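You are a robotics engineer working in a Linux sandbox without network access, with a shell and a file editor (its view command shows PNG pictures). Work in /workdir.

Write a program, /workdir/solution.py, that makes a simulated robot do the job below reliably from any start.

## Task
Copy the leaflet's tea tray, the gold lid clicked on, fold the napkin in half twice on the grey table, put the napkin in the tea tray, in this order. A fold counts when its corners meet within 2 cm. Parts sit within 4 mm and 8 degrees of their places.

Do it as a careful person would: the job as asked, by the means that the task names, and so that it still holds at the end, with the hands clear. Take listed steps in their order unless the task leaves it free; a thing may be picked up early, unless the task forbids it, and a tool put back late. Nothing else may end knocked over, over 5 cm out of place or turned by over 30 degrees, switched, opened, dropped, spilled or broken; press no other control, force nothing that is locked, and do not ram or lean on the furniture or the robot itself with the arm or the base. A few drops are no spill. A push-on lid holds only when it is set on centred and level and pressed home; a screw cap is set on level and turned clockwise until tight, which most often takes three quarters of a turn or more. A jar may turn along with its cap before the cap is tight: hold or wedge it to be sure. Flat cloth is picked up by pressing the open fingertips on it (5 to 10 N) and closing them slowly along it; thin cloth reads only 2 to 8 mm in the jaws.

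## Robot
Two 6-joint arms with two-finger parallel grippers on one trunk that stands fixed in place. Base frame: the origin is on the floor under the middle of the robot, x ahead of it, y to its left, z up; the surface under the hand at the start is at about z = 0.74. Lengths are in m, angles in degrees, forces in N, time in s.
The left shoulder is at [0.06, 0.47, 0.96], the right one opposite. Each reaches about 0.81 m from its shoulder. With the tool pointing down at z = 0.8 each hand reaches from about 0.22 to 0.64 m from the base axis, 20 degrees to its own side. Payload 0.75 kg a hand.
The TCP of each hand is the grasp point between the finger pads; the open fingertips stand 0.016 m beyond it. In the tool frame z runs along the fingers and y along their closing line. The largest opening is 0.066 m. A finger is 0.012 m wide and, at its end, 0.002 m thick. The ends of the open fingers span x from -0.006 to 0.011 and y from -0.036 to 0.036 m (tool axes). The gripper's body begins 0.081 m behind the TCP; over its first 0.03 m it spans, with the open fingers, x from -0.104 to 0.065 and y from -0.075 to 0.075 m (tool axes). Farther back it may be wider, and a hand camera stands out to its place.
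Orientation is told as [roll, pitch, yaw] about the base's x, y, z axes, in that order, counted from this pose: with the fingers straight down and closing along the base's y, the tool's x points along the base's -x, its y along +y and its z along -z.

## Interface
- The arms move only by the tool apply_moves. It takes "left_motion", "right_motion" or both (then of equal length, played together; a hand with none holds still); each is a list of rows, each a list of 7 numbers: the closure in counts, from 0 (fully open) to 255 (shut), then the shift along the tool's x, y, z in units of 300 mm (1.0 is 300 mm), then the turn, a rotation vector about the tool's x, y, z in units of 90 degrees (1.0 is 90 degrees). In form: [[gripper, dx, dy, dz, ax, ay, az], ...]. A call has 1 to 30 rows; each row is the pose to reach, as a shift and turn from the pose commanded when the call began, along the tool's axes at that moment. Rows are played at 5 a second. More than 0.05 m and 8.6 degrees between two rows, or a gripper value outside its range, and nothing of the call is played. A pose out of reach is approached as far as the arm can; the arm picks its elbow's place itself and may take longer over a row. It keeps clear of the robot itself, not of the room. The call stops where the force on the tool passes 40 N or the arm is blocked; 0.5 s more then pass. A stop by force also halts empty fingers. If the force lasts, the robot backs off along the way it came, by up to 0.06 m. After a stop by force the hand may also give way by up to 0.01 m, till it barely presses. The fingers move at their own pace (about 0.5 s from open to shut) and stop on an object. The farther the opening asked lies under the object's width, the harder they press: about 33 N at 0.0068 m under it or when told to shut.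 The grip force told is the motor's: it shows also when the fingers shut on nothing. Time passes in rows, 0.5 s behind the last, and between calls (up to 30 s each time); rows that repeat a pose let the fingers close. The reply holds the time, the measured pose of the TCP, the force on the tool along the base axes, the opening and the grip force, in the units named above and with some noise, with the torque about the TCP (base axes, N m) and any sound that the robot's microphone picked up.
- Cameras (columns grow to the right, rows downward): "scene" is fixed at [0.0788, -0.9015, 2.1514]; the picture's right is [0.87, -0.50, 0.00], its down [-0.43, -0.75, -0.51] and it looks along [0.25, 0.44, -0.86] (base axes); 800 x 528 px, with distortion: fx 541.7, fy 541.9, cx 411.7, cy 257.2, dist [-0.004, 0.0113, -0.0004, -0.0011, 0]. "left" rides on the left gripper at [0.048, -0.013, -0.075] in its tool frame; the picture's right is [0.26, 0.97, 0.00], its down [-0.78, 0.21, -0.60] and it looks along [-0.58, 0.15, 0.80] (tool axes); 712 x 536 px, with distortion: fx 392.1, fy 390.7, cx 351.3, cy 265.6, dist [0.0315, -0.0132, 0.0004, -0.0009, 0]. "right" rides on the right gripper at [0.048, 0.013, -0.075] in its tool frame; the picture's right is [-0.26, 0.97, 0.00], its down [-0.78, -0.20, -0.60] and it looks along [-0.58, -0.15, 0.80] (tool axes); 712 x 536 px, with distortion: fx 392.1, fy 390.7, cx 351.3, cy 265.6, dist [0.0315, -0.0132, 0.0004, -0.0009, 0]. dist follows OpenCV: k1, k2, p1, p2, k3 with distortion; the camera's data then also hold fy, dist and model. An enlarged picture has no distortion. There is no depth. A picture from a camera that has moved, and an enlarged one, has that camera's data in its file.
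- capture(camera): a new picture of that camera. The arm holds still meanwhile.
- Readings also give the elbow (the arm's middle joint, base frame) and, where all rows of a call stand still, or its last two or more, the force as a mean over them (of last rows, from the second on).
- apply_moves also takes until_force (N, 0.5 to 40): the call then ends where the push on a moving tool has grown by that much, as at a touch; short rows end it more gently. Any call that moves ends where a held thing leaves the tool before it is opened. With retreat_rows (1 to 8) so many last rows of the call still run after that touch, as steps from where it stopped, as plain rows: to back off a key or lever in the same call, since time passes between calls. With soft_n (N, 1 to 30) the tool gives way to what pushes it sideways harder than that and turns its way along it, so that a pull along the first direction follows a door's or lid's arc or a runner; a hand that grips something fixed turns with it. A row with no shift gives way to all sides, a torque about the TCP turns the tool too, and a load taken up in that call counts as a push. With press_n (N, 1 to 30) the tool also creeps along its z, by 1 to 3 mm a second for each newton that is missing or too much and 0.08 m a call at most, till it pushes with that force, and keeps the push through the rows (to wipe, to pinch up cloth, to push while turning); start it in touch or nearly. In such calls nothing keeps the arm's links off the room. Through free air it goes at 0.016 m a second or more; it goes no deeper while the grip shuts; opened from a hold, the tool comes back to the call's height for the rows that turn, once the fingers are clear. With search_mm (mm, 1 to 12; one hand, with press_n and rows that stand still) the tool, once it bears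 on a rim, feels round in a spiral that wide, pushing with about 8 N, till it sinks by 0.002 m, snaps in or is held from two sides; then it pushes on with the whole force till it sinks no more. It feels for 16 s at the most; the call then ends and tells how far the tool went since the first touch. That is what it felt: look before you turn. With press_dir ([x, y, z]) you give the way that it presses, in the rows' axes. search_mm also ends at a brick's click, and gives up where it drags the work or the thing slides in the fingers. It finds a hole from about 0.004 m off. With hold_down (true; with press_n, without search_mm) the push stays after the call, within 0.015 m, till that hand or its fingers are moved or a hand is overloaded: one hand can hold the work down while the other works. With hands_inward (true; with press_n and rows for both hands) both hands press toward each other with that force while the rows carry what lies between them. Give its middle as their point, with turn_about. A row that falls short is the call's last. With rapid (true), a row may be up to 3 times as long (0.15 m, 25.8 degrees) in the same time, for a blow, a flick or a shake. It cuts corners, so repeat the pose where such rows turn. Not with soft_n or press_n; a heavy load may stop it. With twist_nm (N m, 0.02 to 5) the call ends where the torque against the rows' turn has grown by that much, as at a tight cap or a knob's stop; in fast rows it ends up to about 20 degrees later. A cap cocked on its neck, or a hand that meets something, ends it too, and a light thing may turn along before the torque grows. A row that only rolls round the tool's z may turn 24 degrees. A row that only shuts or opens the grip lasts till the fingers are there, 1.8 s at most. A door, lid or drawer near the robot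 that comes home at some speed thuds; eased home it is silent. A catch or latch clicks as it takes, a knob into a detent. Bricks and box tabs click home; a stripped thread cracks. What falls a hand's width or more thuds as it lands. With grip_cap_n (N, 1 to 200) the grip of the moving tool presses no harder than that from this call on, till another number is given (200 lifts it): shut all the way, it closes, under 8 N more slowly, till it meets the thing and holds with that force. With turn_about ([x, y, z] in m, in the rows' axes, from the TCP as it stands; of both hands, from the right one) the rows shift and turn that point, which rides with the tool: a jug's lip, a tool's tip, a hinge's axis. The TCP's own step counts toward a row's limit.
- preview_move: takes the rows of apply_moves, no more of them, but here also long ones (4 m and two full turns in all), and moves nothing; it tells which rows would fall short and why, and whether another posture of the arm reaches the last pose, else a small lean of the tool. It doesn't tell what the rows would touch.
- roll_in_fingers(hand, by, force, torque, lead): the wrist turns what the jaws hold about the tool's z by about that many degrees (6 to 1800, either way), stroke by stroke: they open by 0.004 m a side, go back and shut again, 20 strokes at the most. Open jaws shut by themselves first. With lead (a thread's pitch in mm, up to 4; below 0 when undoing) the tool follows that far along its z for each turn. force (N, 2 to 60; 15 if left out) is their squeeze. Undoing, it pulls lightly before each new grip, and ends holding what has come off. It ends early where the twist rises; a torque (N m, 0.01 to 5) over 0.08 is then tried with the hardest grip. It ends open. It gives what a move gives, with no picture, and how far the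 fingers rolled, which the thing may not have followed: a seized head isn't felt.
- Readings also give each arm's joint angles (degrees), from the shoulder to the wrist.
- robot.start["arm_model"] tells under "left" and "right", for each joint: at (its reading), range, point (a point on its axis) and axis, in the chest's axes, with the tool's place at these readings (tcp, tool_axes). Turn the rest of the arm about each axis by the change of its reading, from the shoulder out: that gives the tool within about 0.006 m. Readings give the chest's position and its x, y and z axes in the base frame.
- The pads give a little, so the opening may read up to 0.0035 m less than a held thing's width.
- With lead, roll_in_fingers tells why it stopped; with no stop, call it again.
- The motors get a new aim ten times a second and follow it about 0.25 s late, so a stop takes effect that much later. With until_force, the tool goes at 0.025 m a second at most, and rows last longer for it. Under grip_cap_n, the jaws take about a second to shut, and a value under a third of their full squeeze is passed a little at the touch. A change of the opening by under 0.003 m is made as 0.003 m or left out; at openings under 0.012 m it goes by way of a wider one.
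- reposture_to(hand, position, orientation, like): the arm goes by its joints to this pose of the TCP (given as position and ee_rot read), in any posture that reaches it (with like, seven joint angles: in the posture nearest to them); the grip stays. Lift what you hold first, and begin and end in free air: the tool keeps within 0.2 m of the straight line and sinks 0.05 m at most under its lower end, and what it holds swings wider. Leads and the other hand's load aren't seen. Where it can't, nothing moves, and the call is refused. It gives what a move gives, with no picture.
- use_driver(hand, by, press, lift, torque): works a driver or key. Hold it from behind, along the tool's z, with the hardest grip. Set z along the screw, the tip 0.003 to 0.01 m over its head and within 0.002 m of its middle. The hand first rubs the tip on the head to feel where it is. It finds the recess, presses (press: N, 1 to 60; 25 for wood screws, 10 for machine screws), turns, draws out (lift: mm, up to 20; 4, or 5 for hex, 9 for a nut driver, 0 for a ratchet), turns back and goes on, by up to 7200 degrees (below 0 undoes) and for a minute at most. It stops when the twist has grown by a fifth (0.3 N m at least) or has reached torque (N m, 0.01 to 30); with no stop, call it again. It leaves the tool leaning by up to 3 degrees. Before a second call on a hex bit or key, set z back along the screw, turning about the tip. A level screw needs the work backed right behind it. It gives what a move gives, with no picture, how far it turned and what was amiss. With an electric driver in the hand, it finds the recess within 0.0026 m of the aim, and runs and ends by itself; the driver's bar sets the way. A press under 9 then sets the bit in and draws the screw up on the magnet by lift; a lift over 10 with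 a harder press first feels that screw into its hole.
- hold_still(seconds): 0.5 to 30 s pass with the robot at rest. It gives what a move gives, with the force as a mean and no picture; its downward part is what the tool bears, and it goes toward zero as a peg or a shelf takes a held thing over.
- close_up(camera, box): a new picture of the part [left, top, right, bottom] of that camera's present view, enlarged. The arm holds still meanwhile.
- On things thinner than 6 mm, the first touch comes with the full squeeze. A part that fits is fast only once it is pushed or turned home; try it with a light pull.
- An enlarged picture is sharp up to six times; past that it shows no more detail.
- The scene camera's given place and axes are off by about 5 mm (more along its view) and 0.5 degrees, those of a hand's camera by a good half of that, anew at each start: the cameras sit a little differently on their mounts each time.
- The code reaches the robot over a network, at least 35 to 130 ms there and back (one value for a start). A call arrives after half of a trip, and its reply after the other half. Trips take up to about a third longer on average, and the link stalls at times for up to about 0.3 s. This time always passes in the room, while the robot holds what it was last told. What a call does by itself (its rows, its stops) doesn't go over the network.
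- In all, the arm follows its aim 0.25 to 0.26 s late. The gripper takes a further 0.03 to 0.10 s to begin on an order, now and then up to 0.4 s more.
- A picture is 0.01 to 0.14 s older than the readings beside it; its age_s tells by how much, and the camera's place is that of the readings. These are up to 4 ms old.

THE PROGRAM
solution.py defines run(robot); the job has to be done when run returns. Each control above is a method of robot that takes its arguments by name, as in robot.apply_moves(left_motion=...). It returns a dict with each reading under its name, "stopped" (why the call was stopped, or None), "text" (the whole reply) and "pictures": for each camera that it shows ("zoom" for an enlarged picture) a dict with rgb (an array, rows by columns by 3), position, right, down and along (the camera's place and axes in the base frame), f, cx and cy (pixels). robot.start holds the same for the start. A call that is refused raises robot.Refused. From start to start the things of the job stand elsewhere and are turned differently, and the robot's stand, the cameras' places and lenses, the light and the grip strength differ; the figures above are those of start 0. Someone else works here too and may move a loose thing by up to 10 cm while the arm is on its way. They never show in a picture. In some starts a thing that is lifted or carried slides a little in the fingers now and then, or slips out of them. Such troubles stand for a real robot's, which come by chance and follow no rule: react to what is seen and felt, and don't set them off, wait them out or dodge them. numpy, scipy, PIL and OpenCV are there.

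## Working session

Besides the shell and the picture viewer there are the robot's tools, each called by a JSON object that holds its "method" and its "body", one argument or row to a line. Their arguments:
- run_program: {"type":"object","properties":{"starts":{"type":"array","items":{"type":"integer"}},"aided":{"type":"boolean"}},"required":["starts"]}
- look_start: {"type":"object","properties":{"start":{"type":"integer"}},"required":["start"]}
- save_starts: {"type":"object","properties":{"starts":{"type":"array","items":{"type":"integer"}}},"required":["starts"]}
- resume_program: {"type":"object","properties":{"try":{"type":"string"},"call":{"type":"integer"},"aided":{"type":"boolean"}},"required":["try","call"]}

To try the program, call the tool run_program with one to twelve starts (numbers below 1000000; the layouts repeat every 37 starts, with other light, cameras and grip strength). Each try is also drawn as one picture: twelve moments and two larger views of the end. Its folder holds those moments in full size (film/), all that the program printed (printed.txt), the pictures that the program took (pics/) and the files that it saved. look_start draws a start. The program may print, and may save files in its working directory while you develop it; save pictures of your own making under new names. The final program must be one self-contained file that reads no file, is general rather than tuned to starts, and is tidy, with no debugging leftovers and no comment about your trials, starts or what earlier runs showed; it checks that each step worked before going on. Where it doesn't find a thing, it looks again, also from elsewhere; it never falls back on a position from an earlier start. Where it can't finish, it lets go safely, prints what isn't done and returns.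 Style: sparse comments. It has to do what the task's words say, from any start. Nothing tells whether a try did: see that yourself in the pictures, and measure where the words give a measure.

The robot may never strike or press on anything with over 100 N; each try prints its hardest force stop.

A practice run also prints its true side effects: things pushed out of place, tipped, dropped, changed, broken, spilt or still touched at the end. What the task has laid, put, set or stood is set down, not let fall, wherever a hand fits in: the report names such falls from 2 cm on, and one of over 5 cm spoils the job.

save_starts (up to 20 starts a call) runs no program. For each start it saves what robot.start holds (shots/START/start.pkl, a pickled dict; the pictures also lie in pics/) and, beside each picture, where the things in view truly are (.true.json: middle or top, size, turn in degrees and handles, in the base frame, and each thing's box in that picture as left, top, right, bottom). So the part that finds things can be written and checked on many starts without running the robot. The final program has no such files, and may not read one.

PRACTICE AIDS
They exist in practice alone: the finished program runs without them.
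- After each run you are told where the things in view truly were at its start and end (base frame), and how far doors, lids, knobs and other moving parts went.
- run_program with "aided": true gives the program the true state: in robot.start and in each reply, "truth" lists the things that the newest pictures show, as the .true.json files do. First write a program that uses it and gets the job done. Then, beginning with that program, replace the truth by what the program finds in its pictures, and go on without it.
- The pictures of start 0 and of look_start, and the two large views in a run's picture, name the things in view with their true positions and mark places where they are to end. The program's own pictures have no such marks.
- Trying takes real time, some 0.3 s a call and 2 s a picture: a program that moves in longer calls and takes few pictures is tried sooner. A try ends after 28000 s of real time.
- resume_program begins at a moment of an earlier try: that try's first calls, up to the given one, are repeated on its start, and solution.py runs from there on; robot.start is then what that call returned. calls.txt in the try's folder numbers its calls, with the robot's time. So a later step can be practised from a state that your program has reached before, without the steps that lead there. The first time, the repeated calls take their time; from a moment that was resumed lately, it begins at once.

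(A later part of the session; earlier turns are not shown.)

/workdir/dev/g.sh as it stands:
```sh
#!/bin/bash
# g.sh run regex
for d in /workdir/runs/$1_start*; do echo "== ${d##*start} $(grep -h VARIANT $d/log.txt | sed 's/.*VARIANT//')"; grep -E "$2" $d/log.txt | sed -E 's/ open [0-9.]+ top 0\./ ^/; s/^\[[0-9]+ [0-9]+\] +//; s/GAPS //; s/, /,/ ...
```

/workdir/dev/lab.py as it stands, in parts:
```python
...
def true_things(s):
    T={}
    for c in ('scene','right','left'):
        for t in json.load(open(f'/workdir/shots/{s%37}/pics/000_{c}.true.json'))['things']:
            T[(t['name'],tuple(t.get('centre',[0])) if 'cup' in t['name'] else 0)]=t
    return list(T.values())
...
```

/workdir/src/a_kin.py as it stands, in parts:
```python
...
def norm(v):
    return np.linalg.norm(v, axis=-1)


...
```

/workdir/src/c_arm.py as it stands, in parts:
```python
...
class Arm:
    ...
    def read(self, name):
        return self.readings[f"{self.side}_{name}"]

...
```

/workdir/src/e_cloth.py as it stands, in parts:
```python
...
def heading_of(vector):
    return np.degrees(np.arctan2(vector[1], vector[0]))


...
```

```bash
cd /workdir && dev/g.sh 050 "VARIANT|GAPS|notch|inset|square|in tray|Error|Trace|Trouble|GiveUp" 200
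```

```text
== 12  (2, 8.5, 16, 86, 0)
VARIANT (2,8.5,16,86,0)
FOLD 1 [[2,-7,-1],[4,-8,-1],[-12,-343,0],[-10,-344,0]] S 351 top 0.755
inset [8.4 9.2]
2 pinched [[4,-6,0],[1,-4,0],[-10,-303,0],[-13,-301,0]] S 307 top 0.764
notch [ 6.  8.  6.  4. -6. -2.  1.] [0.0055,0.0055] [[0.7,-1.2],[2.5,2.4]]
2 hang0 [[17,0,-4],[1,1,-7],[12,-14,2],[-4,-13,-1]] S 19 top 0.947
square [182. 174.] [[300,-26],[468,-16],[466,136],[286,140]]
FOLD 2 [[16,1,0],[6,24,0],[13,-22,0],[3,1,0]] S 25 top 0.759
3 pinched [[16,2,0],[7,23,0],[12,-21,0],[3,0,0]] S 24 top 0.779
3 laid [[14,5,0],[5,15,0],[6,-7,-1],[-3,3,-1]] S 15 top 0.802
in tray [18. 35.] [-12. -65.] [178. 179.] 0
IN TRAY [[17,10,0],[6,15,0],[8,-2,-1],[-3,3,-1]] S 19 top 0.767
in tray [ 16. 114.] [-16.   3.] [183. 175.] 0
IN TRAY [[18,10,1],[6,12,0],[9,-2,0],[-3,0,-1]] S 20 top 0.768
== 123  (6, 7, 12, 86, 0)
VARIANT (6,7,12,86,0)
FOLD 1 [[4,-8,-1],[6,-8,0],[-8,-344,-1],[-6,-344,0]] S 352 top 0.755
inset [6.4 8. ]
2 pinched [[5,-6,0],[2,-2,0],[-1,-304,0],[-4,-300,0]] S 306 top 0.773
notch [ 6.  6.  1. -6. -6. -6. -0.] [0.0046,0.0027] [[-0.8,-1.8],[2.3,3]]
2 hang0 [[12,1,-4],[2,1,-7],[6,-36,3],[-4,-36,0]] S 38 top 0.947
square [178. 176.] [[298,-23],[466,-13],[472,135],[294,145]]
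FOLD 2 [[17,1,1],[3,13,0],[10,-12,0],[-4,0,-1]] S 17 top 0.772
3 pinched [[17,5,1],[3,14,0],[11,-9,0],[-3,0,-1]] S 17 top 0.786
3 laid [[18,17,-8],[0,4,10],[15,12,-18],[-3,-1,0]] S 26 top 0.801
in tray [-10.  35.] [-27. -46.] [183. 179.] 0
IN TRAY [[19,17,-8],[0,4,10],[16,12,-18],[-3,-1,0]] S 26 top 0.787
in tray [ 1. 97.] [-12.   5.] [195. 178.] 0
IN TRAY [[20,17,1],[-2,5,1],[19,10,0],[-3,-2,0]] S 26 top 0.787
== 160  (2, 7, 12, 60, 1)
VARIANT (2,7,12,60,1)
FOLD 1 [[4,-8,-1],[4,-8,0],[-2,-344,-1],[-2,-344,0]] S 352 top 0.755
inset [6.4 6.4]
2 pinched [[3,-6,0],[3,-5,0],[-4,-304,0],[-4,-303,0]] S 309 top 0.785
notch [ 6.  5. -6. -6. -3.  0.  3.] [0.0065,0.004] [[1.1,-1.1],[1.9,2.1]]
FOLD 1 [[3,-8,0],[2,-3,0],[-3,-340,0],[-4,-335,0]] S 343 top 0.757
inset [ 8.4 10.4]
inset [6.4 8.4]
2 pinched [[3,-6,-1],[2,0,-1],[-13,-307,0],[-14,-301,0]] S 307 top 0.766
notch [ 6.  7. -6. -6.  0.  3.  6.] [0.0061,0.0043] [[0.1,-1.1],[1.3,2.4]]
2 hang0 [[17,0,-6],[6,2,-6],[27,-40,0],[16,-38,0]] S 50 top 0.948
square [204. 176.] [[304,-29],[466,-29],[454,143],[284,141]]
FOLD 2 [[19,4,0],[-1,7,1],[40,-29,-1],[20,-26,0]] S 49 top 0.766
3 pinched [[19,5,0],[0,7,1],[40,-29,-1],[21,-27,0]] S 49 top 0.771
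3 laid [[13,5,-17],[1,3,0],[32,-15,-17],[20,-17,0]] S 39 top 0.793
in tray [-7. 43.] [-14. -40.] [198. 180.] 0
IN TRAY [[13,5,-17],[1,3,0],[32,-15,-17],[20,-17,0]] S 39 top 0.771
in tray [ 8. 77.] [-15. -18.] [188. 178.] 0
IN TRAY [[3,-9,-9],[-1,-1,0],[20,-27,-9],[16,-19,0]] S 35 top 0.769
== 197  (10, 7, 12, 86, 0)
VARIANT (10,7,12,86,0)
FOLD 1 [[3,-8,-1],[7,-9,0],[-15,-343,-1],[-11,-344,0]] S 352 top 0.755
inset [6.8 7.6]
2 pinched [[4,-8,0],[5,-4,0],[-16,-303,0],[-15,-299,0]] S 307 top 0.769
notch [ 6.  7.  0. -6. -6. -4.  0.] [0.0031,0.0047] [[-0,-0.4],[3,2.3]]
2 hang0 [[14,-18,-4],[11,1,-10],[-3,-23,6],[-6,-4,0]] S 23 top 0.948
square [172. 172.] [[302,-28],[464,-6],[470,136],[302,140]]
FOLD 2 [[16,-2,0],[12,16,0],[1,-19,0],[-3,-1,0]] S 22 top 0.776
3 pinched [[16,0,0],[10,17,0],[4,-19,0],[-2,-2,0]] S 22 top 0.774
3 laid [[17,5,2],[6,13,0],[10,-3,0],[-1,5,-2]] S 18 top 0.779
in tray [17. 37.] [-14. -55.] [180. 178.] 0
IN TRAY [[17,5,2],[6,13,0],[10,-3,0],[-1,5,-2]] S 18 top 0.775
in tray [ 14. 105.] [-9.  5.] [184. 180.] 0
IN TRAY [[18,5,2],[7,13,0],[10,-3,0],[-1,5,-2]] S 19 top 0.774
== 234  (6, 8.5, 12, 60, 1)
VARIANT (6,8.5,12,60,1)
FOLD 1 [[3,-8,-1],[4,-8,0],[-5,-344,-1],[-4,-344,0]] S 352 top 0.755
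inset [7.6 8. ]
2 pinched [[3,-5,-1],[2,-4,0],[-2,-303,-1],[-3,-302,0]] S 307 top 0.774
notch [ 6.  7.  1. -6. -6. -2.  2.] [0.0086,0.0036] [[2.2,-1.8],[2.4,2.3]]
FOLD 1 [[4,-5,0],[2,-3,0],[4,-336,0],[2,-334,0]] S 339 top 0.756
inset [13.6 15.6]
inset [ 8.4 10. ]
2 pinched [[2,-5,-1],[7,-6,0],[1,-299,-1],[6,-300,0]] S 305 top 0.782
notch [ 8.  9. -6. -2.  3.  6.  8.] [0.0089,0.0055] [[0.8,-0.7],[1.7,2.1]]
2 hang0 [[13,0,-4],[7,10,-8],[14,-46,2],[8,-36,-2]] S 48 top 0.948
square [178. 182.] [[312,-31],[468,-11],[472,137],[302,145]]
FOLD 2 [[17,-1,0],[5,27,1],[25,-32,-1],[13,-4,0]] S 40 top 0.77
3 pinched [[17,1,0],[3,28,1],[27,-30,-1],[13,-3,0]] S 40 top 0.775
3 laid [[25,20,0],[8,26,0],[31,-7,0],[14,-1,0]] S 43 top 0.779
in tray [ 6. 48.] [-17. -49.] [194. 189.] 0
IN TRAY [[25,20,0],[8,26,0],[31,-7,0],[14,-1,0]] S 43 top 0.77
in tray [ 16. 112.] [-9.  5.] [194. 177.] 0
IN TRAY [[25,5,-9],[9,15,-1],[29,-10,-9],[13,0,-1]] S 39 top 0.77
== 271  (10, 8.5, 16, 60, 0)
VARIANT (10,8.5,16,60,0)
FOLD 1 [[6,-7,0],[4,-8,-1],[-14,-343,1],[-16,-344,0]] S 351 top 0.755
inset [6.  7.6]
inset [6.8 9.6]
2 pinched [[6,-5,0],[2,0,-1],[-14,-307,1],[-18,-302,0]] S 307 top 0.767
notch [ 6.  8. -6. -6. -6.  2.  4.] [0.005,0.0039] [[1,-2.6],[1.7,2.6]]
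2 hang0 [[13,-1,-5],[7,8,-3],[3,-15,0],[-3,-6,2]] S 17 top 0.95
square [174. 172.] [[306,-28],[466,-12],[476,132],[304,140]]
FOLD 2 [[15,-1,1],[8,7,1],[5,-11,0],[-2,-3,0]] S 15 top 0.774
3 pinched [[17,8,1],[7,8,1],[9,-3,0],[-1,-3,0]] S 18 top 0.775
3 laid [[18,5,2],[8,8,1],[2,-1,0],[-8,2,-1]] S 18 top 0.784
in tray [28. 43.] [-12. -56.] [174. 177.] 0
IN TRAY [[18,6,2],[7,7,1],[2,1,0],[-9,2,-1]] S 19 top 0.77
in tray [ 22. 113.] [-20.   3.] [176. 175.] 0
IN TRAY [[19,5,2],[8,5,0],[2,1,0],[-9,1,-2]] S 19 top 0.767
== 308  (6, 7, 16, 86, 0)
VARIANT (6,7,16,86,0)
FOLD 1 [[7,-7,0],[6,-8,0],[-16,-343,0],[-17,-344,0]] S 351 top 0.755
inset [8.  9.2]
2 pinched [[4,-8,0],[3,-3,0],[-13,-307,0],[-14,-302,0]] S 310 top 0.777
notch [ 7.  8. -6. -6. -1.  3.  6.] [0.0054,0.0079] [[1.3,-4],[2.6,1.5]]
2 hang0 [[15,-2,-4],[7,11,-11],[7,-42,5],[-1,-29,-2]] S 42 top 0.946
square [180. 170.] [[304,-24],[468,-6],[466,142],[290,144]]
FOLD 2 [[15,0,0],[4,13,0],[13,-12,0],[2,1,0]] S 17 top 0.765
3 pinched [[19,9,1],[5,13,0],[16,-3,0],[2,1,-1]] S 23 top 0.782
3 laid [[20,13,1],[5,6,0],[15,9,0],[0,2,-1]] S 25 top 0.804
in tray [29. 37.] [ -8. -70.] [183. 178.] 0
IN TRAY [[19,10,1],[6,6,0],[13,5,0],[0,1,-1]] S 21 top 0.771
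in tray [ 18. 122.] [-14.   4.] [186. 167.] 0
IN TRAY [[20,0,-13],[7,0,1],[13,0,-15],[0,0,-1]] S 24 top 0.771
== 345  (2, 8.5, 12, 86, 0)
VARIANT (2,8.5,12,86,0)
FOLD 1 [[7,-7,0],[7,-7,0],[-5,-344,0],[-5,-344,0]] S 351 top 0.755
inset [8.8 8.4]
2 pinched [[2,-5,-1],[2,-3,0],[-15,-305,-1],[-15,-303,0]] S 308 top 0.776
notch [ 8.  7. -6. -6. -6. -6.  3.] [0.0064,0.0039] [[0.5,-2.3],[2.5,2.7]]
2 hang0 [[18,-3,-8],[3,6,-9],[9,-29,0],[-6,-20,-1]] S 30 top 0.953
square [182. 174.] [[300,-22],[464,-10],[472,134],[292,140]]
FOLD 2 [[19,4,1],[5,18,0],[13,-13,0],[-1,1,-1]] S 19 top 0.769
3 pinched [[21,13,1],[4,19,0],[16,-4,0],[-1,2,-1]] S 25 top 0.791
3 laid [[33,25,1],[6,18,0],[15,12,0],[-12,5,-1]] S 41 top 0.797
in tray [32. 56.] [  1. -43.] [188. 186.] 0
IN TRAY [[33,24,1],[6,18,0],[16,11,0],[-11,5,-1]] S 40 top 0.786
in tray [ 15. 114.] [-16.   3.] [188. 174.] 0
IN TRAY [[36,14,-6],[8,1,-1],[16,13,-8],[-12,0,-3]] S 39 top 0.785
== 382  (10, 7, 16, 60, 0)
VARIANT (10,7,16,60,0)
FOLD 1 [[5,-8,0],[6,-8,0],[-16,-344,0],[-15,-344,0]] S 352 top 0.754
inset [6.4 6.4]
2 pinched [[-1,-9,0],[4,-4,0],[-23,-307,0],[-18,-302,0]] S 311 top 0.778
notch [ 6.  6. -6. -6. -3.  2.  4.] [0.0067,0.0067] [[2,-1.6],[1.8,1.3]]
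2 hang0 [[9,0,-6],[0,0,-8],[-18,-38,2],[-27,-38,0]] S 47 top 0.947
square [172. 181.] [[302,-26],[470,-8],[454,152],[290,142]]
FOLD 2 [[10,4,-1],[3,19,0],[-16,-17,-2],[-23,-2,-1]] S 33 top 0.775
3 pinched [[10,4,-1],[3,19,0],[-15,-17,-2],[-22,-2,-1]] S 32 top 0.782
3 laid [[15,10,-1],[1,19,0],[-6,-2,-2],[-20,7,-1]] S 24 top 0.783
in tray [18. 43.] [ -9. -45.] [179. 185.] 0
IN TRAY [[15,10,-1],[1,19,0],[-6,-3,-2],[-20,6,-1]] S 24 top 0.769
in tray [ 16. 101.] [-20.   3.] [179. 187.] 0
IN TRAY [[16,9,0],[2,19,0],[-6,-2,-1],[-20,8,-1]] S 24 top 0.769
== 419  (6, 8.5, 12, 86, 0)
VARIANT (6,8.5,12,86,0)
FOLD 1 [[2,-7,-1],[6,-8,0],[-15,-343,-1],[-11,-344,0]] S 351 top 0.755
inset [6.  7.6]
inset [ 8.4 10.4]
2 pinched [[0,-7,0],[1,-3,0],[-13,-307,0],[-12,-303,0]] S 310 top 0.773
notch [ 8. 10. -6.  0.  4.  7.  8.] [0.0064,0.0046] [[0.9,-3],[3.6,2.8]]
2 hang0 [[16,-3,-3],[4,-1,-8],[13,-23,2],[1,-21,-3]] S 30 top 0.943
square [182. 174.] [[298,-23],[468,-17],[474,135],[292,143]]
FOLD 2 [[20,4,1],[6,13,0],[14,-13,0],[0,-4,-1]] S 20 top 0.768
3 pinched [[20,8,1],[6,13,0],[14,-6,0],[0,-1,-1]] S 21 top 0.786
3 laid [[19,7,1],[4,0,0],[10,7,0],[-5,0,-1]] S 20 top 0.793
in tray [19. 48.] [-18. -64.] [181. 170.] 1
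IN TRAY [[19,6,1],[4,1,0],[10,5,0],[-5,0,-1]] S 19 top 0.778
in tray [ 24. 126.] [-13.   3.] [181. 162.] 0
IN TRAY [[18,0,-1],[4,0,1],[8,0,-3],[-6,0,-1]] S 18 top 0.777
== 49  (6, 8.5, 16, 60, 0)
VARIANT (6,8.5,16,60,0)
FOLD 1 [[5,-8,0],[5,-8,0],[-18,-343,0],[-18,-343,0]] S 351 top 0.754
inset [8.4 9.6]
2 pinched [[3,-7,0],[2,-4,0],[-9,-304,0],[-10,-301,0]] S 308 top 0.774
notch [ 8.  8. -6. -6. -6.  2.  5.] [0.0068,0.0026] [[2.7,-1.4],[1.9,0.8]]
2 hang0 [[21,-6,-6],[0,1,-7],[17,-37,-1],[-4,-30,-2]] S 40 top 0.946
square [184. 173.] [[298,-23],[470,-11],[468,137],[284,141]]
FOLD 2 [[20,2,0],[6,18,0],[13,-17,0],[-1,-1,0]] S 21 top 0.765
3 pinched [[21,8,0],[5,18,0],[15,-12,0],[-1,-2,0]] S 22 top 0.792
3 laid [[26,16,1],[5,13,0],[17,5,0],[-4,2,-1]] S 30 top 0.794
in tray [23. 42.] [-10. -64.] [186. 180.] 0
IN TRAY [[27,15,1],[5,13,0],[18,4,0],[-4,2,-1]] S 30 top 0.784
in tray [ 15. 118.] [-16.   3.] [188. 170.] 0
IN TRAY [[31,6,-9],[6,1,0],[18,6,-14],[-7,1,-5]] S 32 top 0.785
== 86  (10, 8.5, 16, 86, 0)
VARIANT (10,8.5,16,86,0)
FOLD 1 [[4,-9,-1],[8,-8,0],[-2,-344,-1],[2,-343,0]] S 352 top 0.755
inset [9.2 8.8]
2 pinched [[8,-5,0],[3,-1,0],[4,-305,0],[-1,-301,0]] S 306 top 0.768
notch [ 7.  8.  4. -6. -6.  0.  3.] [0.0027,0.0024] [[-0.4,-3],[4,1.6]]
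2 hang0 [[13,-12,-3],[7,1,-10],[0,-15,6],[-6,-2,-1]] S 17 top 0.949
square [176. 174.] [[304,-15],[464,-13],[468,143],[304,147]]
FOLD 2 [[14,0,0],[9,20,0],[-4,-25,0],[-9,-5,0]] S 30 top 0.767
3 pinched [[14,3,-1],[9,19,0],[-3,-19,-1],[-8,-3,0]] S 27 top 0.772
3 laid [[17,12,0],[6,19,0],[5,2,-1],[-6,9,-1]] S 23 top 0.78
in tray [17. 45.] [-18. -49.] [180. 189.] 0
IN TRAY [[16,12,0],[6,19,0],[5,2,-1],[-5,9,-1]] S 23 top 0.768
in tray [ 14. 110.] [-19.   3.] [182. 179.] 5
IN TRAY [[17,10,-1],[7,15,0],[5,1,-2],[-5,6,-1]] S 20 top 0.768
```

```bash
cd /workdir && cat > dev/e42.py <<'E'
exec(open('/workdir/dev/lab.py').read())
for s in range(37):
    t=[t for t in true_things(s) if t['name']=='napkin']
    if not t or 'own_corners' not in t[0]: print(s,'-'); continue
    k=np.array(t[0]['own_corners'])[:,:2]*1000
    sides=norm(np.roll(k,-1,0)-k); d=norm(k[2]-k[0]),norm(k[3]-k[1])
    print(s,sides.round(),np.round(d),'skew',round((d[0]-d[1])/2**.5,1),'yaw',round(heading_of(k[0]-k[1])-90,1),k.mean(0).round())
E
python dev/e42.py
```

```text
0 [343. 342. 343. 342.] [490. 480.] skew 6.9 yaw 10.1 [ 486. -118.]
1 [343. 341. 344. 342.] [489. 479.] skew 7.0 yaw -0.3 [437.  21.]
2 [343. 341. 344. 342.] [489. 479.] skew 7.0 yaw 0.7 [527.  83.]
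3 [343. 341. 344. 342.] [489. 480.] skew 6.7 yaw 11.9 [464. -18.]
4 [343. 341. 343. 341.] [489. 479.] skew 6.8 yaw 7.9 [486.  25.]
5 [343. 341. 344. 341.] [489. 479.] skew 7.4 yaw 2.3 [474.  -3.]
6 [343. 341. 343. 341.] [489. 479.] skew 6.9 yaw 3.0 [436. -35.]
7 [342. 341. 344. 341.] [489. 479.] skew 6.9 yaw 3.0 [438.   2.]
8 [343. 340. 344. 343.] [489. 480.] skew 6.4 yaw 4.3 [434. -27.]
9 [342. 341. 344. 342.] [489. 479.] skew 7.4 yaw 5.0 [445.  72.]
10 [343. 341. 344. 342.] [490. 479.] skew 7.3 yaw 6.5 [470.  -8.]
11 [343. 342. 343. 342.] [489. 479.] skew 7.0 yaw 1.2 [390. -82.]
12 [344. 341. 344. 342.] [489. 480.] skew 6.5 yaw 0.0 [454.  92.]
13 [343. 342. 344. 342.] [489. 480.] skew 6.5 yaw 0.5 [466.  -5.]
14 [344. 342. 344. 341.] [489. 480.] skew 6.3 yaw 7.2 [ 464. -107.]
15 [343. 341. 343. 342.] [489. 479.] skew 7.5 yaw 2.3 [ 460. -118.]
16 [343. 341. 344. 342.] [489. 479.] skew 7.2 yaw -4.3 [ 495. -118.]
17 [344. 342. 343. 342.] [489. 479.] skew 7.4 yaw 16.2 [459. -59.]
18 [344. 342. 344. 342.] [490. 480.] skew 6.8 yaw 14.3 [470. -10.]
19 [344. 341. 342. 342.] [489. 479.] skew 6.8 yaw 12.8 [501. -13.]
20 [343. 341. 343. 341.] [488. 480.] skew 5.9 yaw 3.0 [426.  88.]
21 [344. 342. 344. 342.] [489. 480.] skew 6.8 yaw 9.5 [446.  38.]
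22 [343. 341. 344. 343.] [489. 480.] skew 5.9 yaw 4.2 [462. -14.]
23 [343. 342. 343. 341.] [489. 480.] skew 6.4 yaw 5.0 [453.  -7.]
24 [343. 342. 343. 342.] [488. 480.] skew 5.9 yaw 4.7 [450.  97.]
25 [344. 341. 344. 342.] [489. 480.] skew 6.7 yaw -3.2 [482.  42.]
26 [343. 341. 344. 342.] [489. 480.] skew 6.2 yaw 8.0 [ 492. -116.]
27 [343. 341. 344. 342.] [489. 479.] skew 7.3 yaw -6.2 [470. -62.]
28 [343. 340. 343. 341.] [489. 479.] skew 7.2 yaw 8.0 [465. -61.]
29 [343. 342. 343. 342.] [489. 479.] skew 7.0 yaw 0.8 [476.  20.]
30 [343. 341. 343. 342.] [489. 480.] skew 6.4 yaw 6.4 [451.   0.]
31 [343. 341. 344. 342.] [490. 479.] skew 7.1 yaw -3.8 [453. -66.]
32 [344. 341. 343. 342.] [489. 480.] skew 6.9 yaw 12.3 [401.  35.]
33 [344. 341. 343. 341.] [489. 479.] skew 6.5 yaw 0.7 [478. -92.]
34 [343. 341. 343. 341.] [488. 480.] skew 5.9 yaw 3.0 [382.  50.]
35 [343. 340. 343. 341.] [489. 479.] skew 7.2 yaw 8.0 [477. -18.]
36 [343. 341. 344. 341.] [489. 480.] skew 6.4 yaw 1.7 [418. -50.]
```

```bash
cd /workdir && grep -l -i "flush\|stroke" dev/*.py dev/old/* | head; grep -n -i "flush\|stroke" dev/*.py dev/old/* | head -30; for r in 035 037 038 039 040 041 042 043 044 045 046 047; do echo $r $(grep -h VARIANT runs/${r}_start*/log.txt | sed 's/.*VARIANT//' | tr -d ' ' | tr '\n' ' ' | cut -c1-420); done
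```

```text
dev/rec.py
dev/t_e2.py
dev/t_l2.py
dev/rec.py:32:    def LOG(*a): print('[%d %.0f]'%(rec.n,rec.last['time']),*a,file=out,flush=True)
dev/t_e2.py:47:    def stroke(self, arm, shift):
dev/t_e2.py:51:            LOG('   stroke miss', round(miss * 1000, 1))
dev/t_e2.py:57:    def flush(self, c, near, far, along, across):
dev/t_e2.py:68:        self.stroke(R, -V['s'] * along); R.look(); GAPS('s stroked'); LOG('   L moved', ((L.tips() - t0) * 1000).round(1), ((L.tips()[:2] - poses[L][0]) * 1000).round(1))
dev/t_e2.py:180:        N.flush(*st); ZOOM(at(mid,.75),.16); st=N.strip(mid); GAPS('FLUSH')
dev/t_l2.py:20:        strokes = {self.left: V['rubL'], self.right: V['rubR']}
dev/t_l2.py:21:        rubbing = [arm for arm in self.arms if strokes[arm]]
dev/t_l2.py:24:            return {arm: pose(0.213 - share * strokes[arm], height if strokes[arm] else 0.012, -1)[arm] for arm in self.arms}
dev/t_l2.py:27:            arm.open_to(0.003 + strokes[arm])
dev/t_l2.py:33:        send({arm: [inverse(arm.side, place + [strokes[arm] / 2 + 0.005, 0, 0], axes)] * 2 for arm, (place, axes) in poses.items()}, [0, 0])
dev/t_l2.py:37:        glide([{arm: pose(0.239 + strokes[arm] / 2, 0.018, 4)[arm] for arm in self.arms}, {arm: pose(0.243 + strokes[arm] / 2, 0.04)[arm] for arm in self.arms}], 0.008)
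035 {'lift':(0.135,0.05,0.06),'op':0.045,'s':0.04,'hd':0,'lean':26,'tilt':15,'deep':0.012} {'lift':(0.13,0.02,0.085),'op':0.045,'s':0.04,'hd':0,'lean':26,'tilt':15,'deep':0.014} {'lift':(0.1,0.09,0.08),'op':0.045,'s':0.04,'hd':0,'lean':26,'tilt':15,'deep':0.002} {'lift':(0.135,0.05,0.06),'op':0.038,'s':0.04,'hd':0,'lean':33,'tilt':8,'deep':0.012} {'lift':(0.12,0.05,0.085),'op':0.038,'s':0.04,'hd':0,'lean':33,'tilt':8,'de
037 {'t1':0.003,'spin':180,'lean':15,'inset':0.01,'t2':0.001,'dl':0} {'t1':0.003,'spin':180,'lean':28,'inset':0.04,'t2':0.001,'dl':0} {'t1':0.003,'spin':0,'lean':33,'inset':0.0075,'t2':0.001,'dl':0} {'t1':0.003,'spin':0,'lean':36,'inset':0.016,'t2':0.001,'dl':0} {'t1':0.0,'spin':180,'lean':15,'inset':0.008,'t2':0.001,'dl':0} {'t1':0.0,'spin':180,'lean':17,'inset':0.016,'t2':0.001,'dl':0} {'t1':0.0,'spin':180,'lean':22,'i
038 {'s':0.008,'lean':33,'inset':0.01,'t2':0.001,'tilt1':0.0,'mode':'low','extra':0.006} {'s':0.011,'lean':33,'inset':0.01,'t2':0.001,'tilt1':0.0,'mode':'low','extra':0.006} {'s':0.011,'lean':33,'inset':0.01,'t2':0.004,'tilt1':0.0,'mode':'hang','extra':0.004} {'s':0.008,'lean':40,'inset':0.0075,'t2':0.001,'tilt1':0.0,'mode':'low','extra':0.009} {'s':0.008,'lean':40,'inset':0.0075,'t2':0.004,'tilt1':0.0,'mode':'hang','ext
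039 [0.007,6,-0.02,0.0,0.018,0.004] [0.007,18,0.01,0.04,0.018,0.004] [0.007,18,0.01,0.04,0.03,0.004] [0.007,18,0.01,0.0,0.012,0.007] [0.016,18,0.01,0.0,0.018,0.004] [0.016,18,0.01,0.04,0.018,0.007] [0.016,6,0.01,0.04,0.012,0.004] [0.028,18,0.01,0.04,0.018,0.004] [0.003,18,0.01,0.04,0.018,0.004] [0.007,6,0.01,0.04,0.018,0.004] [0.007,6,-0.02,0.0,0.018,0.007] [0.007,18,0.01,0.0,0.018,0.004]
040 (3.5,3,42,2,0,(15,30)) (3.5,4,30,6,0,(0,10)) (4.5,4,42,6,0,(0,10)) (5.5,4,42,2,0,(0,10)) (3.5,3,50,2,0,(0,10)) (4.5,3,30,2,-20,(0,10)) (5.5,3,30,2,0,(0,10)) (3.5,4,42,2,-20,(0,10)) (4.5,4,42,2,0,(-10,0)) (4.5,3,42,2,15,(0,10)) (4.5,3,30,2,0,(15,30)) (5.5,3,42,2,-20,(15,30))
041 (1.5,2,1,5,30,0) (1.5,3,0,9,40,0) (4.5,3,1,5,30,15) (7.5,3,1,9,30,15) (3,2,0,5,30,-15) (6,2,0,9,30,-15) (3,3,1,5,40,15) (6,3,1,9,40,15) (3,1,0,13,30,0) (6,1,1,13,30,15) (4.5,2,1,9,30,0) (7.5,2,0,5,40,0)
042 ('A',11,0,0) ('B',12,0,15) ('B',16,0,30) ('B',22,0,30) ('C',4,12,0) ('C',4,16,0) ('C',4,22,0) ('D',4,9,0) ('D',4,13,0) ('D',4,18,0) ('A',15,0,0) ('A',20,0,0)
043 (12,0,30,0,5) (16,0,10,18,8) (12,-2,30,0,3) (12,-2,10,12,3) (16,-2,30,0,5) (16,-2,10,18,5) (12,2,30,0,8) (12,2,10,18,8) (16,2,30,0,3) (16,2,10,12,3) (12,0,10,12,5) (16,0,30,0,8)
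044 (10,0,0,18,90) (10,0,-1.5,24,60) (28,0,-1.5,18,90) (42,0,-1.5,24,90) (10,15,0,24,90) (28,15,0,18,60) (42,15,0,24,60) (10,15,-1.5,18,60) (28,15,-1.5,24,90) (42,15,-1.5,18,90) (28,0,0,24,60) (42,0,0,18,60)
045 (9,0,5,0) (9,9,5,20) (13,9,5,0) (18,9,5,20) (9,0,11,20) (13,0,11,0) (18,0,11,20) (9,9,11,0) (13,9,11,20) (18,9,11,0) (13,0,5,20) (18,0,5,0)
046 ('b',30,38,14,6) ('b',60,38,22,6) ('b',30,38,18,3) ('b',45,55,18,10) ('a',40,35,14,6) ('a',40,35,22,6) ('a',25,35,14,6) ('a',25,35,22,6) ('a',40,70,18,6) ('a',55,35,18,6) ('b',30,38,22,6) ('b',60,38,14,6)
047 ('d',16,18,'w',12) ('xy',16,22,'w',12) ('d',24,22,'w',20) ('D',24,18,'yx',20) ('yx',22,22,'w',12) ('xy',22,18,'w',20) ('D',20,26,'d',22) ('y',20,26,'w',16) ('x',20,18,'w',16) ('D',30,22,'xy',20) ('D',16,22,'w',20) ('yx',16,18,'D',22)grep: dev/old/src_1435: Is a directory
grep: dev/old/src_1435: Is a directory
```

```bash
cd /workdir && sed -n 47,80p dev/t_e2.py; dev/g.sh 038 "GAPS|stroke|L moved" 120 | head -120
```

```text
    def stroke(self, arm, shift):
        goal = arm.tips()[:2] + shift
        for _ in range(4):
            miss = (goal - arm.tips()[:2]) @ unit(shift)
            LOG('   stroke miss', round(miss * 1000, 1))
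            if miss < 0.001:
                break
            place, axes = forward(arm.side, arm.aim)
            send({arm: [inverse(arm.side, place + at(unit(shift) * (miss + 0.001) * t, 0), axes) for t in (0.25, 0.5, 0.75, 1)]})

    def flush(self, c, near, far, along, across):
        L, R = self.left, self.right
        points = {L: near + 0.005 * across - 0.004 * along, R: c[0] + 0.014 * across + 0.042 * along}
        poses = {arm: (p, self.side_axes(arm, p, across, 32)) for arm, p in points.items()}
        self.approach(poses, 0.03, 0.025)
        d = edge_beyond(L.look(), near, -across, CLOTH_Z); LOG('  margin seen', d and round(d * 1000, 1))
        poses[L] = points[L] - (d or 0) * across, poses[L][1]
        for arm in self.arms: arm.open_to(0)
        forces = {L: 7, R: 4}
        self.touch_down(poses, forces); L.look(); R.look(); GAPS('s pressed')
        t0 = L.tips()
        self.stroke(R, -V['s'] * along); R.look(); GAPS('s stroked'); LOG('   L moved', ((L.tips() - t0) * 1000).round(1), ((L.tips()[:2] - poses[L][0]) * 1000).round(1))
        press(forces)
        self.withdraw()

    def fold_again(self, c, near, far, along, across):
        L, R = self.left, self.right
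        hd = heading_of(across)
        shape = {R: (V['lean'], 0), L: (6, 0)}
        poses = {L: (far - 0.016 * across, hand_axes(hd, 6)), R: (near + V['inset'] * across, hand_axes(hd, *shape[R]))}
        self.approach(poses, 0.053, 0.025)
        d = edge_beyond(R.look(), near, -across, CLOTH_Z, 0.02); LOG('  edge seen', d and round(d * 1000, 1))
        poses[R] = poses[R][0] - (d or 0) * across, poses[R][1]
        forces = {R: 7, L: 9}
== 12  {'s': 0.008, 'lean': 33, 'inset': 0.01, 't2': 0.001, 'tilt1': 0.0, 'mode': 'low', 'extra': 0.006}
FOLD 1 [[5,-6,0],[5,-7,0],[-11,-343,0],[-11,-344,0]] ^755
s pressed [[4,-6,0],[5,-6,0],[-7,-337,0],[-6,-337,0]] ^755
stroke miss 8
stroke miss 4.3
stroke miss -0.6
s stroked [[4,-7,-1],[5,-5,0],[-9,-343,-1],[-8,-341,0]] ^755
L moved [ 0.  -0.1  0.1] [ 1.6 -3.4]
FLUSH [[4,-6,0],[6,-4,0],[-9,-343,0],[-7,-341,0]] ^755
2 pressed [[4,-7,0],[6,-4,0],[-11,-343,0],[-9,-340,0]] ^756
2 pinched [[5,-4,0],[9,-10,0],[-10,-293,0],[-6,-299,0]] ^774
2 hang0 [[-5,-12,7],[19,3,-17],[-16,-21,26],[8,-6,2]] ^946
FOLD 2 [[1,-11,0],[23,37,0],[-11,-55,0],[11,-7,0]] ^763
3 pressed [[1,-12,0],[23,37,0],[-11,-56,0],[11,-7,0]] ^764
3 pinched [[3,-5,0],[21,37,0],[-7,-49,0],[11,-7,0]] ^773
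3 rim [[9,5,0],[19,36,-1],[2,-32,1],[12,-1,0]] ^817
3 laid [[10,6,0],[19,35,0],[3,-29,0],[12,0,0]] ^793
END [[10,6,0],[19,35,0],[4,-29,0],[13,0,0]] ^776
== 123  {'s': 0.011, 'lean': 33, 'inset': 0.01, 't2': 0.001, 'tilt1': 0.0, 'mode': 'low', 'extra': 0.006}
FOLD 1 [[4,-7,-1],[7,-7,0],[-11,-343,-1],[-8,-343,0]] ^755
s pressed [[3,-7,-1],[7,-7,0],[-10,-340,-1],[-6,-340,0]] ^755
stroke miss 11
stroke miss 5.2
stroke miss -1.1
s stroked [[12,-1,0],[6,0,-1],[-1,-343,1],[-7,-342,0]] ^758
L moved [ 0.  -0.1 -0. ] [ 1.2 -1.6]
FLUSH [[13,1,0],[6,3,-1],[0,-343,1],[-7,-341,0]] ^758
2 pressed [[14,0,0],[6,3,-1],[0,-344,1],[-8,-341,0]] ^758
2 pinched [[16,4,0],[2,4,-1],[12,-298,1],[-2,-298,0]] ^766
2 hang0 [[12,-4,-2],[-9,3,0],[28,-17,0],[7,-10,2]] ^949
FOLD 2 [[15,-5,0],[-13,8,1],[30,-15,-1],[2,-2,0]] ^771
3 pressed [[15,-5,0],[-13,8,1],[30,-15,-1],[2,-2,0]] ^774
3 pinched [[21,7,0],[-16,7,1],[39,-4,-1],[2,-4,0]] ^781
3 rim [[24,29,-1],[-15,2,0],[43,25,-1],[4,-2,0]] ^824
3 laid [[22,30,-16],[-10,0,0],[36,28,-17],[4,-2,-1]] ^798
END [[23,29,-16],[-10,0,1],[37,26,-17],[4,-3,0]] ^779
== 160  {'s': 0.011, 'lean': 33, 'inset': 0.01, 't2': 0.004, 'tilt1': 0.0, 'mode': 'hang', 'extra': 0.004}
FOLD 1 [[5,-9,-1],[8,-8,0],[-3,-344,-1],[0,-343,0]] ^756
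s pressed [[4,-8,-1],[7,-9,-7],[-2,-341,6],[1,-342,0]] ^756
stroke miss 11
stroke miss 5.9
stroke miss -1
s stroked [[12,-3,0],[6,1,0],[7,-344,0],[1,-340,0]] ^758
L moved [-0.1 -0.1  0.3] [ 1.3 -1.6]
FLUSH [[13,-1,0],[7,2,-1],[8,-343,1],[2,-340,0]] ^758
2 pressed [[13,-1,0],[7,1,-1],[5,-340,1],[-1,-338,0]] ^758
2 pinched [[12,1,0],[4,2,-1],[-2,-299,1],[-10,-298,0]] ^767
2 hang0 [[13,0,-6],[0,2,-8],[10,-45,0],[-3,-43,-2]] ^949
FOLD 2 [[16,4,0],[1,20,0],[9,-21,0],[-6,-5,0]] ^769
3 pressed [[16,4,0],[1,20,0],[9,-21,0],[-6,-5,0]] ^769
3 pinched [[16,11,-1],[0,20,0],[11,-15,-1],[-5,-6,0]] ^782
3 hang [[36,61,-29],[-3,80,-7],[19,-17,-23],[-20,2,-1]] ^906
3 laid [[34,51,0],[-37,49,-1],[48,-4,1],[-23,-6,0]] ^793
END [[31,51,0],[-37,49,-1],[45,-5,1],[-23,-7,0]] ^787
== 197  {'s': 0.008, 'lean': 40, 'inset': 0.0075, 't2': 0.001, 'tilt1': 0.0, 'mode': 'low', 'extra': 0.009}
FOLD 1 [[3,-7,-1],[6,-8,0],[-11,-343,-1],[-8,-344,0]] ^755
s pressed [[2,-7,-1],[5,-7,0],[-9,-340,-1],[-6,-340,0]] ^755
stroke miss 8
stroke miss 5
stroke miss -0.1
s stroked [[3,-6,-1],[5,-3,0],[-9,-344,-1],[-7,-341,0]] ^755
L moved [-0.  -0.3  0. ] [ 1.4 -1.5]
FLUSH [[4,-6,-1],[6,-3,0],[-8,-344,-1],[-6,-341,0]] ^755
2 pressed [[4,-6,-1],[6,-3,0],[-10,-342,-1],[-8,-339,0]] ^756
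2 pinched [[5,-5,0],[4,0,0],[-7,-306,0],[-8,-301,0]] ^771
2 hang0 [[6,-4,2],[-13,4,-2],[31,-22,3],[12,-14,-1]] ^95
FOLD 2 [[5,-9,0],[-16,13,1],[35,-25,-1],[14,-3,0]] ^774
3 pressed [[5,-9,0],[-16,13,1],[35,-25,-1],[14,-3,0]] ^777
3 pinched [[6,-7,0],[-16,12,1],[37,-22,-1],[15,-3,0]] ^775
3 rim [[5,-2,0],[-16,-2,0],[38,1,0],[17,1,0]] ^816
3 laid [[7,-1,0],[-11,-4,0],[35,5,0],[17,2,0]] ^785
END [[7,0,0],[-11,-3,0],[35,5,0],[17,2,0]] ^78
== 234  {'s': 0.008, 'lean': 40, 'inset': 0.0075, 't2': 0.004, 'tilt1': 0.0, 'mode': 'hang', 'extra': 0.006}
FOLD 1 [[5,-7,0],[6,-7,0],[-9,-344,0],[-8,-344,0]] ^754
s pressed [[5,-6,0],[6,-8,-3],[-8,-336,3],[-7,-338,0]] ^754
stroke miss 8
stroke miss 4.8
stroke miss -0.2
s stroked [[5,-6,0],[6,-7,-5],[-6,-342,5],[-5,-343,0]] ^754
L moved [ 0.1 -0.2  0. ] [ 0.9 -1.2]
FLUSH [[5,-6,0],[6,-5,0],[-7,-344,0],[-6,-343,0]] ^755
2 pressed [[6,-6,0],[6,-4,0],[-6,-344,0],[-6,-342,0]] ^755
2 pinched [[5,-3,0],[4,-2,0],[8,-305,0],[7,-304,0]] ^773
2 hang0 [[-2,-2,1],[1,0,-1],[7,-18,1],[10,-16,-1]] ^949
FOLD 2 [[0,-9,-1],[2,7,1],[12,-19,-2],[14,-3,0]] ^773
3 pressed [[0,-9,-1],[2,7,1],[12,-19,-2],[14,-3,0]] ^775
3 pinched [[0,-8,0],[5,11,0],[9,-22,0],[14,-3,0]] ^777
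3 hang [[-18,-36,-12],[-14,43,6],[-15,-78,-12],[-11,1,6]] ^91
3 laid [[6,10,-1],[-7,6,1],[2,-2,-3],[-11,-6,-1]] ^787
END [[7,8,-1],[-7,7,1],[3,-5,-3],[-11,-6,-1]] ^776
== 271  {'s': 0.0, 'lean': 40, 'inset': 0.0075, 't2': 0.001, 'tilt1': 0.0, 'mode': 'low', 'extra': 0.006}
FOLD 1 [[7,-6,0],[5,-6,0],[-17,-343,0],[-19,-343,0]] ^755
2 pressed [[7,-6,0],[6,-6,0],[-18,-342,0],[-19,-342,0]] ^755
2 pinched [[4,-8,0],[4,-5,0],[-8,-307,0],[-8,-304,0]] ^775
2 hang0 [[4,-1,1],[-6,1,-1],[15,-40,-1],[5,-38,-3]] ^947
FOLD 2 [[4,-4,-1],[-7,11,1],[18,-15,-3],[7,0,-1]] ^776
3 pressed [[4,-4,-1],[-7,11,1],[18,-15,-3],[7,0,-1]] ^775
3 pinched [[7,-2,0],[-9,11,1],[22,-12,-2],[6,1,-1]] ^776
3 rim [[6,-2,0],[-6,10,0],[16,-7,-1],[4,5,-1]] ^805
3 laid [[8,0,-1],[-5,9,0],[16,-4,-2],[3,5,-1]] ^782
END [[8,1,-1],[-4,9,0],[15,-3,-2],[3,5,-1]] ^776
== 308  {'s': 0.0, 'lean': 40, 'inset': 0.0075, 't2': 0.004, 'tilt1': 0.0, 'mode': 'hang', 'extra': 0.006}
FOLD 1 [[4,-7,0],[4,-7,0],[-8,-343,0],[-8,-343,0]] ^755
2 pressed [[4,-7,0],[4,-8,0],[-7,-339,0],[-7,-340,0]] ^755
2 pinched [[-1,-2,0],[4,-7,0],[-14,-335,0],[-9,-340,0]] ^771
2 hang0 [[-4,3,-1],[39,-35,0],[-46,-51,-1],[-3,-89,0]] ^946
FOLD 2 [[-11,28,-24],[109,-38,0],[-82,-28,-27],[38,-94,-3]] ^785
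3 pressed [[-11,28,-24],[109,-38,0],[-82,-28,-27],[38,-94,-3]] ^785
3 pinched [[-15,21,-25],[108,-32,0],[-82,-41,-25],[41,-94,0]] ^782
3 hang [[61,106,-7],[141,57,-20],[-5,-44,13],[75,-93,0]] ^913
3 laid [[139,92,18],[141,131,15],[24,-53,-7],[26,-14,-10]] ^792
END [[140,91,23],[141,130,16],[24,-53,-2],[25,-14,-9]] ^792
== 345  {'s': 0.008, 'lean': 33, 'inset': 0.013, 't2': 0.001, 'tilt1': 0.0, 'mode': 'low', 'extra': 0.004}
FOLD 1 [[4,-7,0],[6,-8,0],[-12,-343,0],[-10,-344,0]] ^754
s pressed [[5,-7,0],[6,-8,0],[-8,-338,0],[-7,-339,0]] ^754
stroke miss 8
stroke miss 5.6
stroke miss -1.4
s stroked [[6,-6,0],[6,-4,0],[-7,-344,0],[-7,-342,0]] ^755
L moved [ 0.  -0.3  0.1] [ 1.7 -2.8]
```

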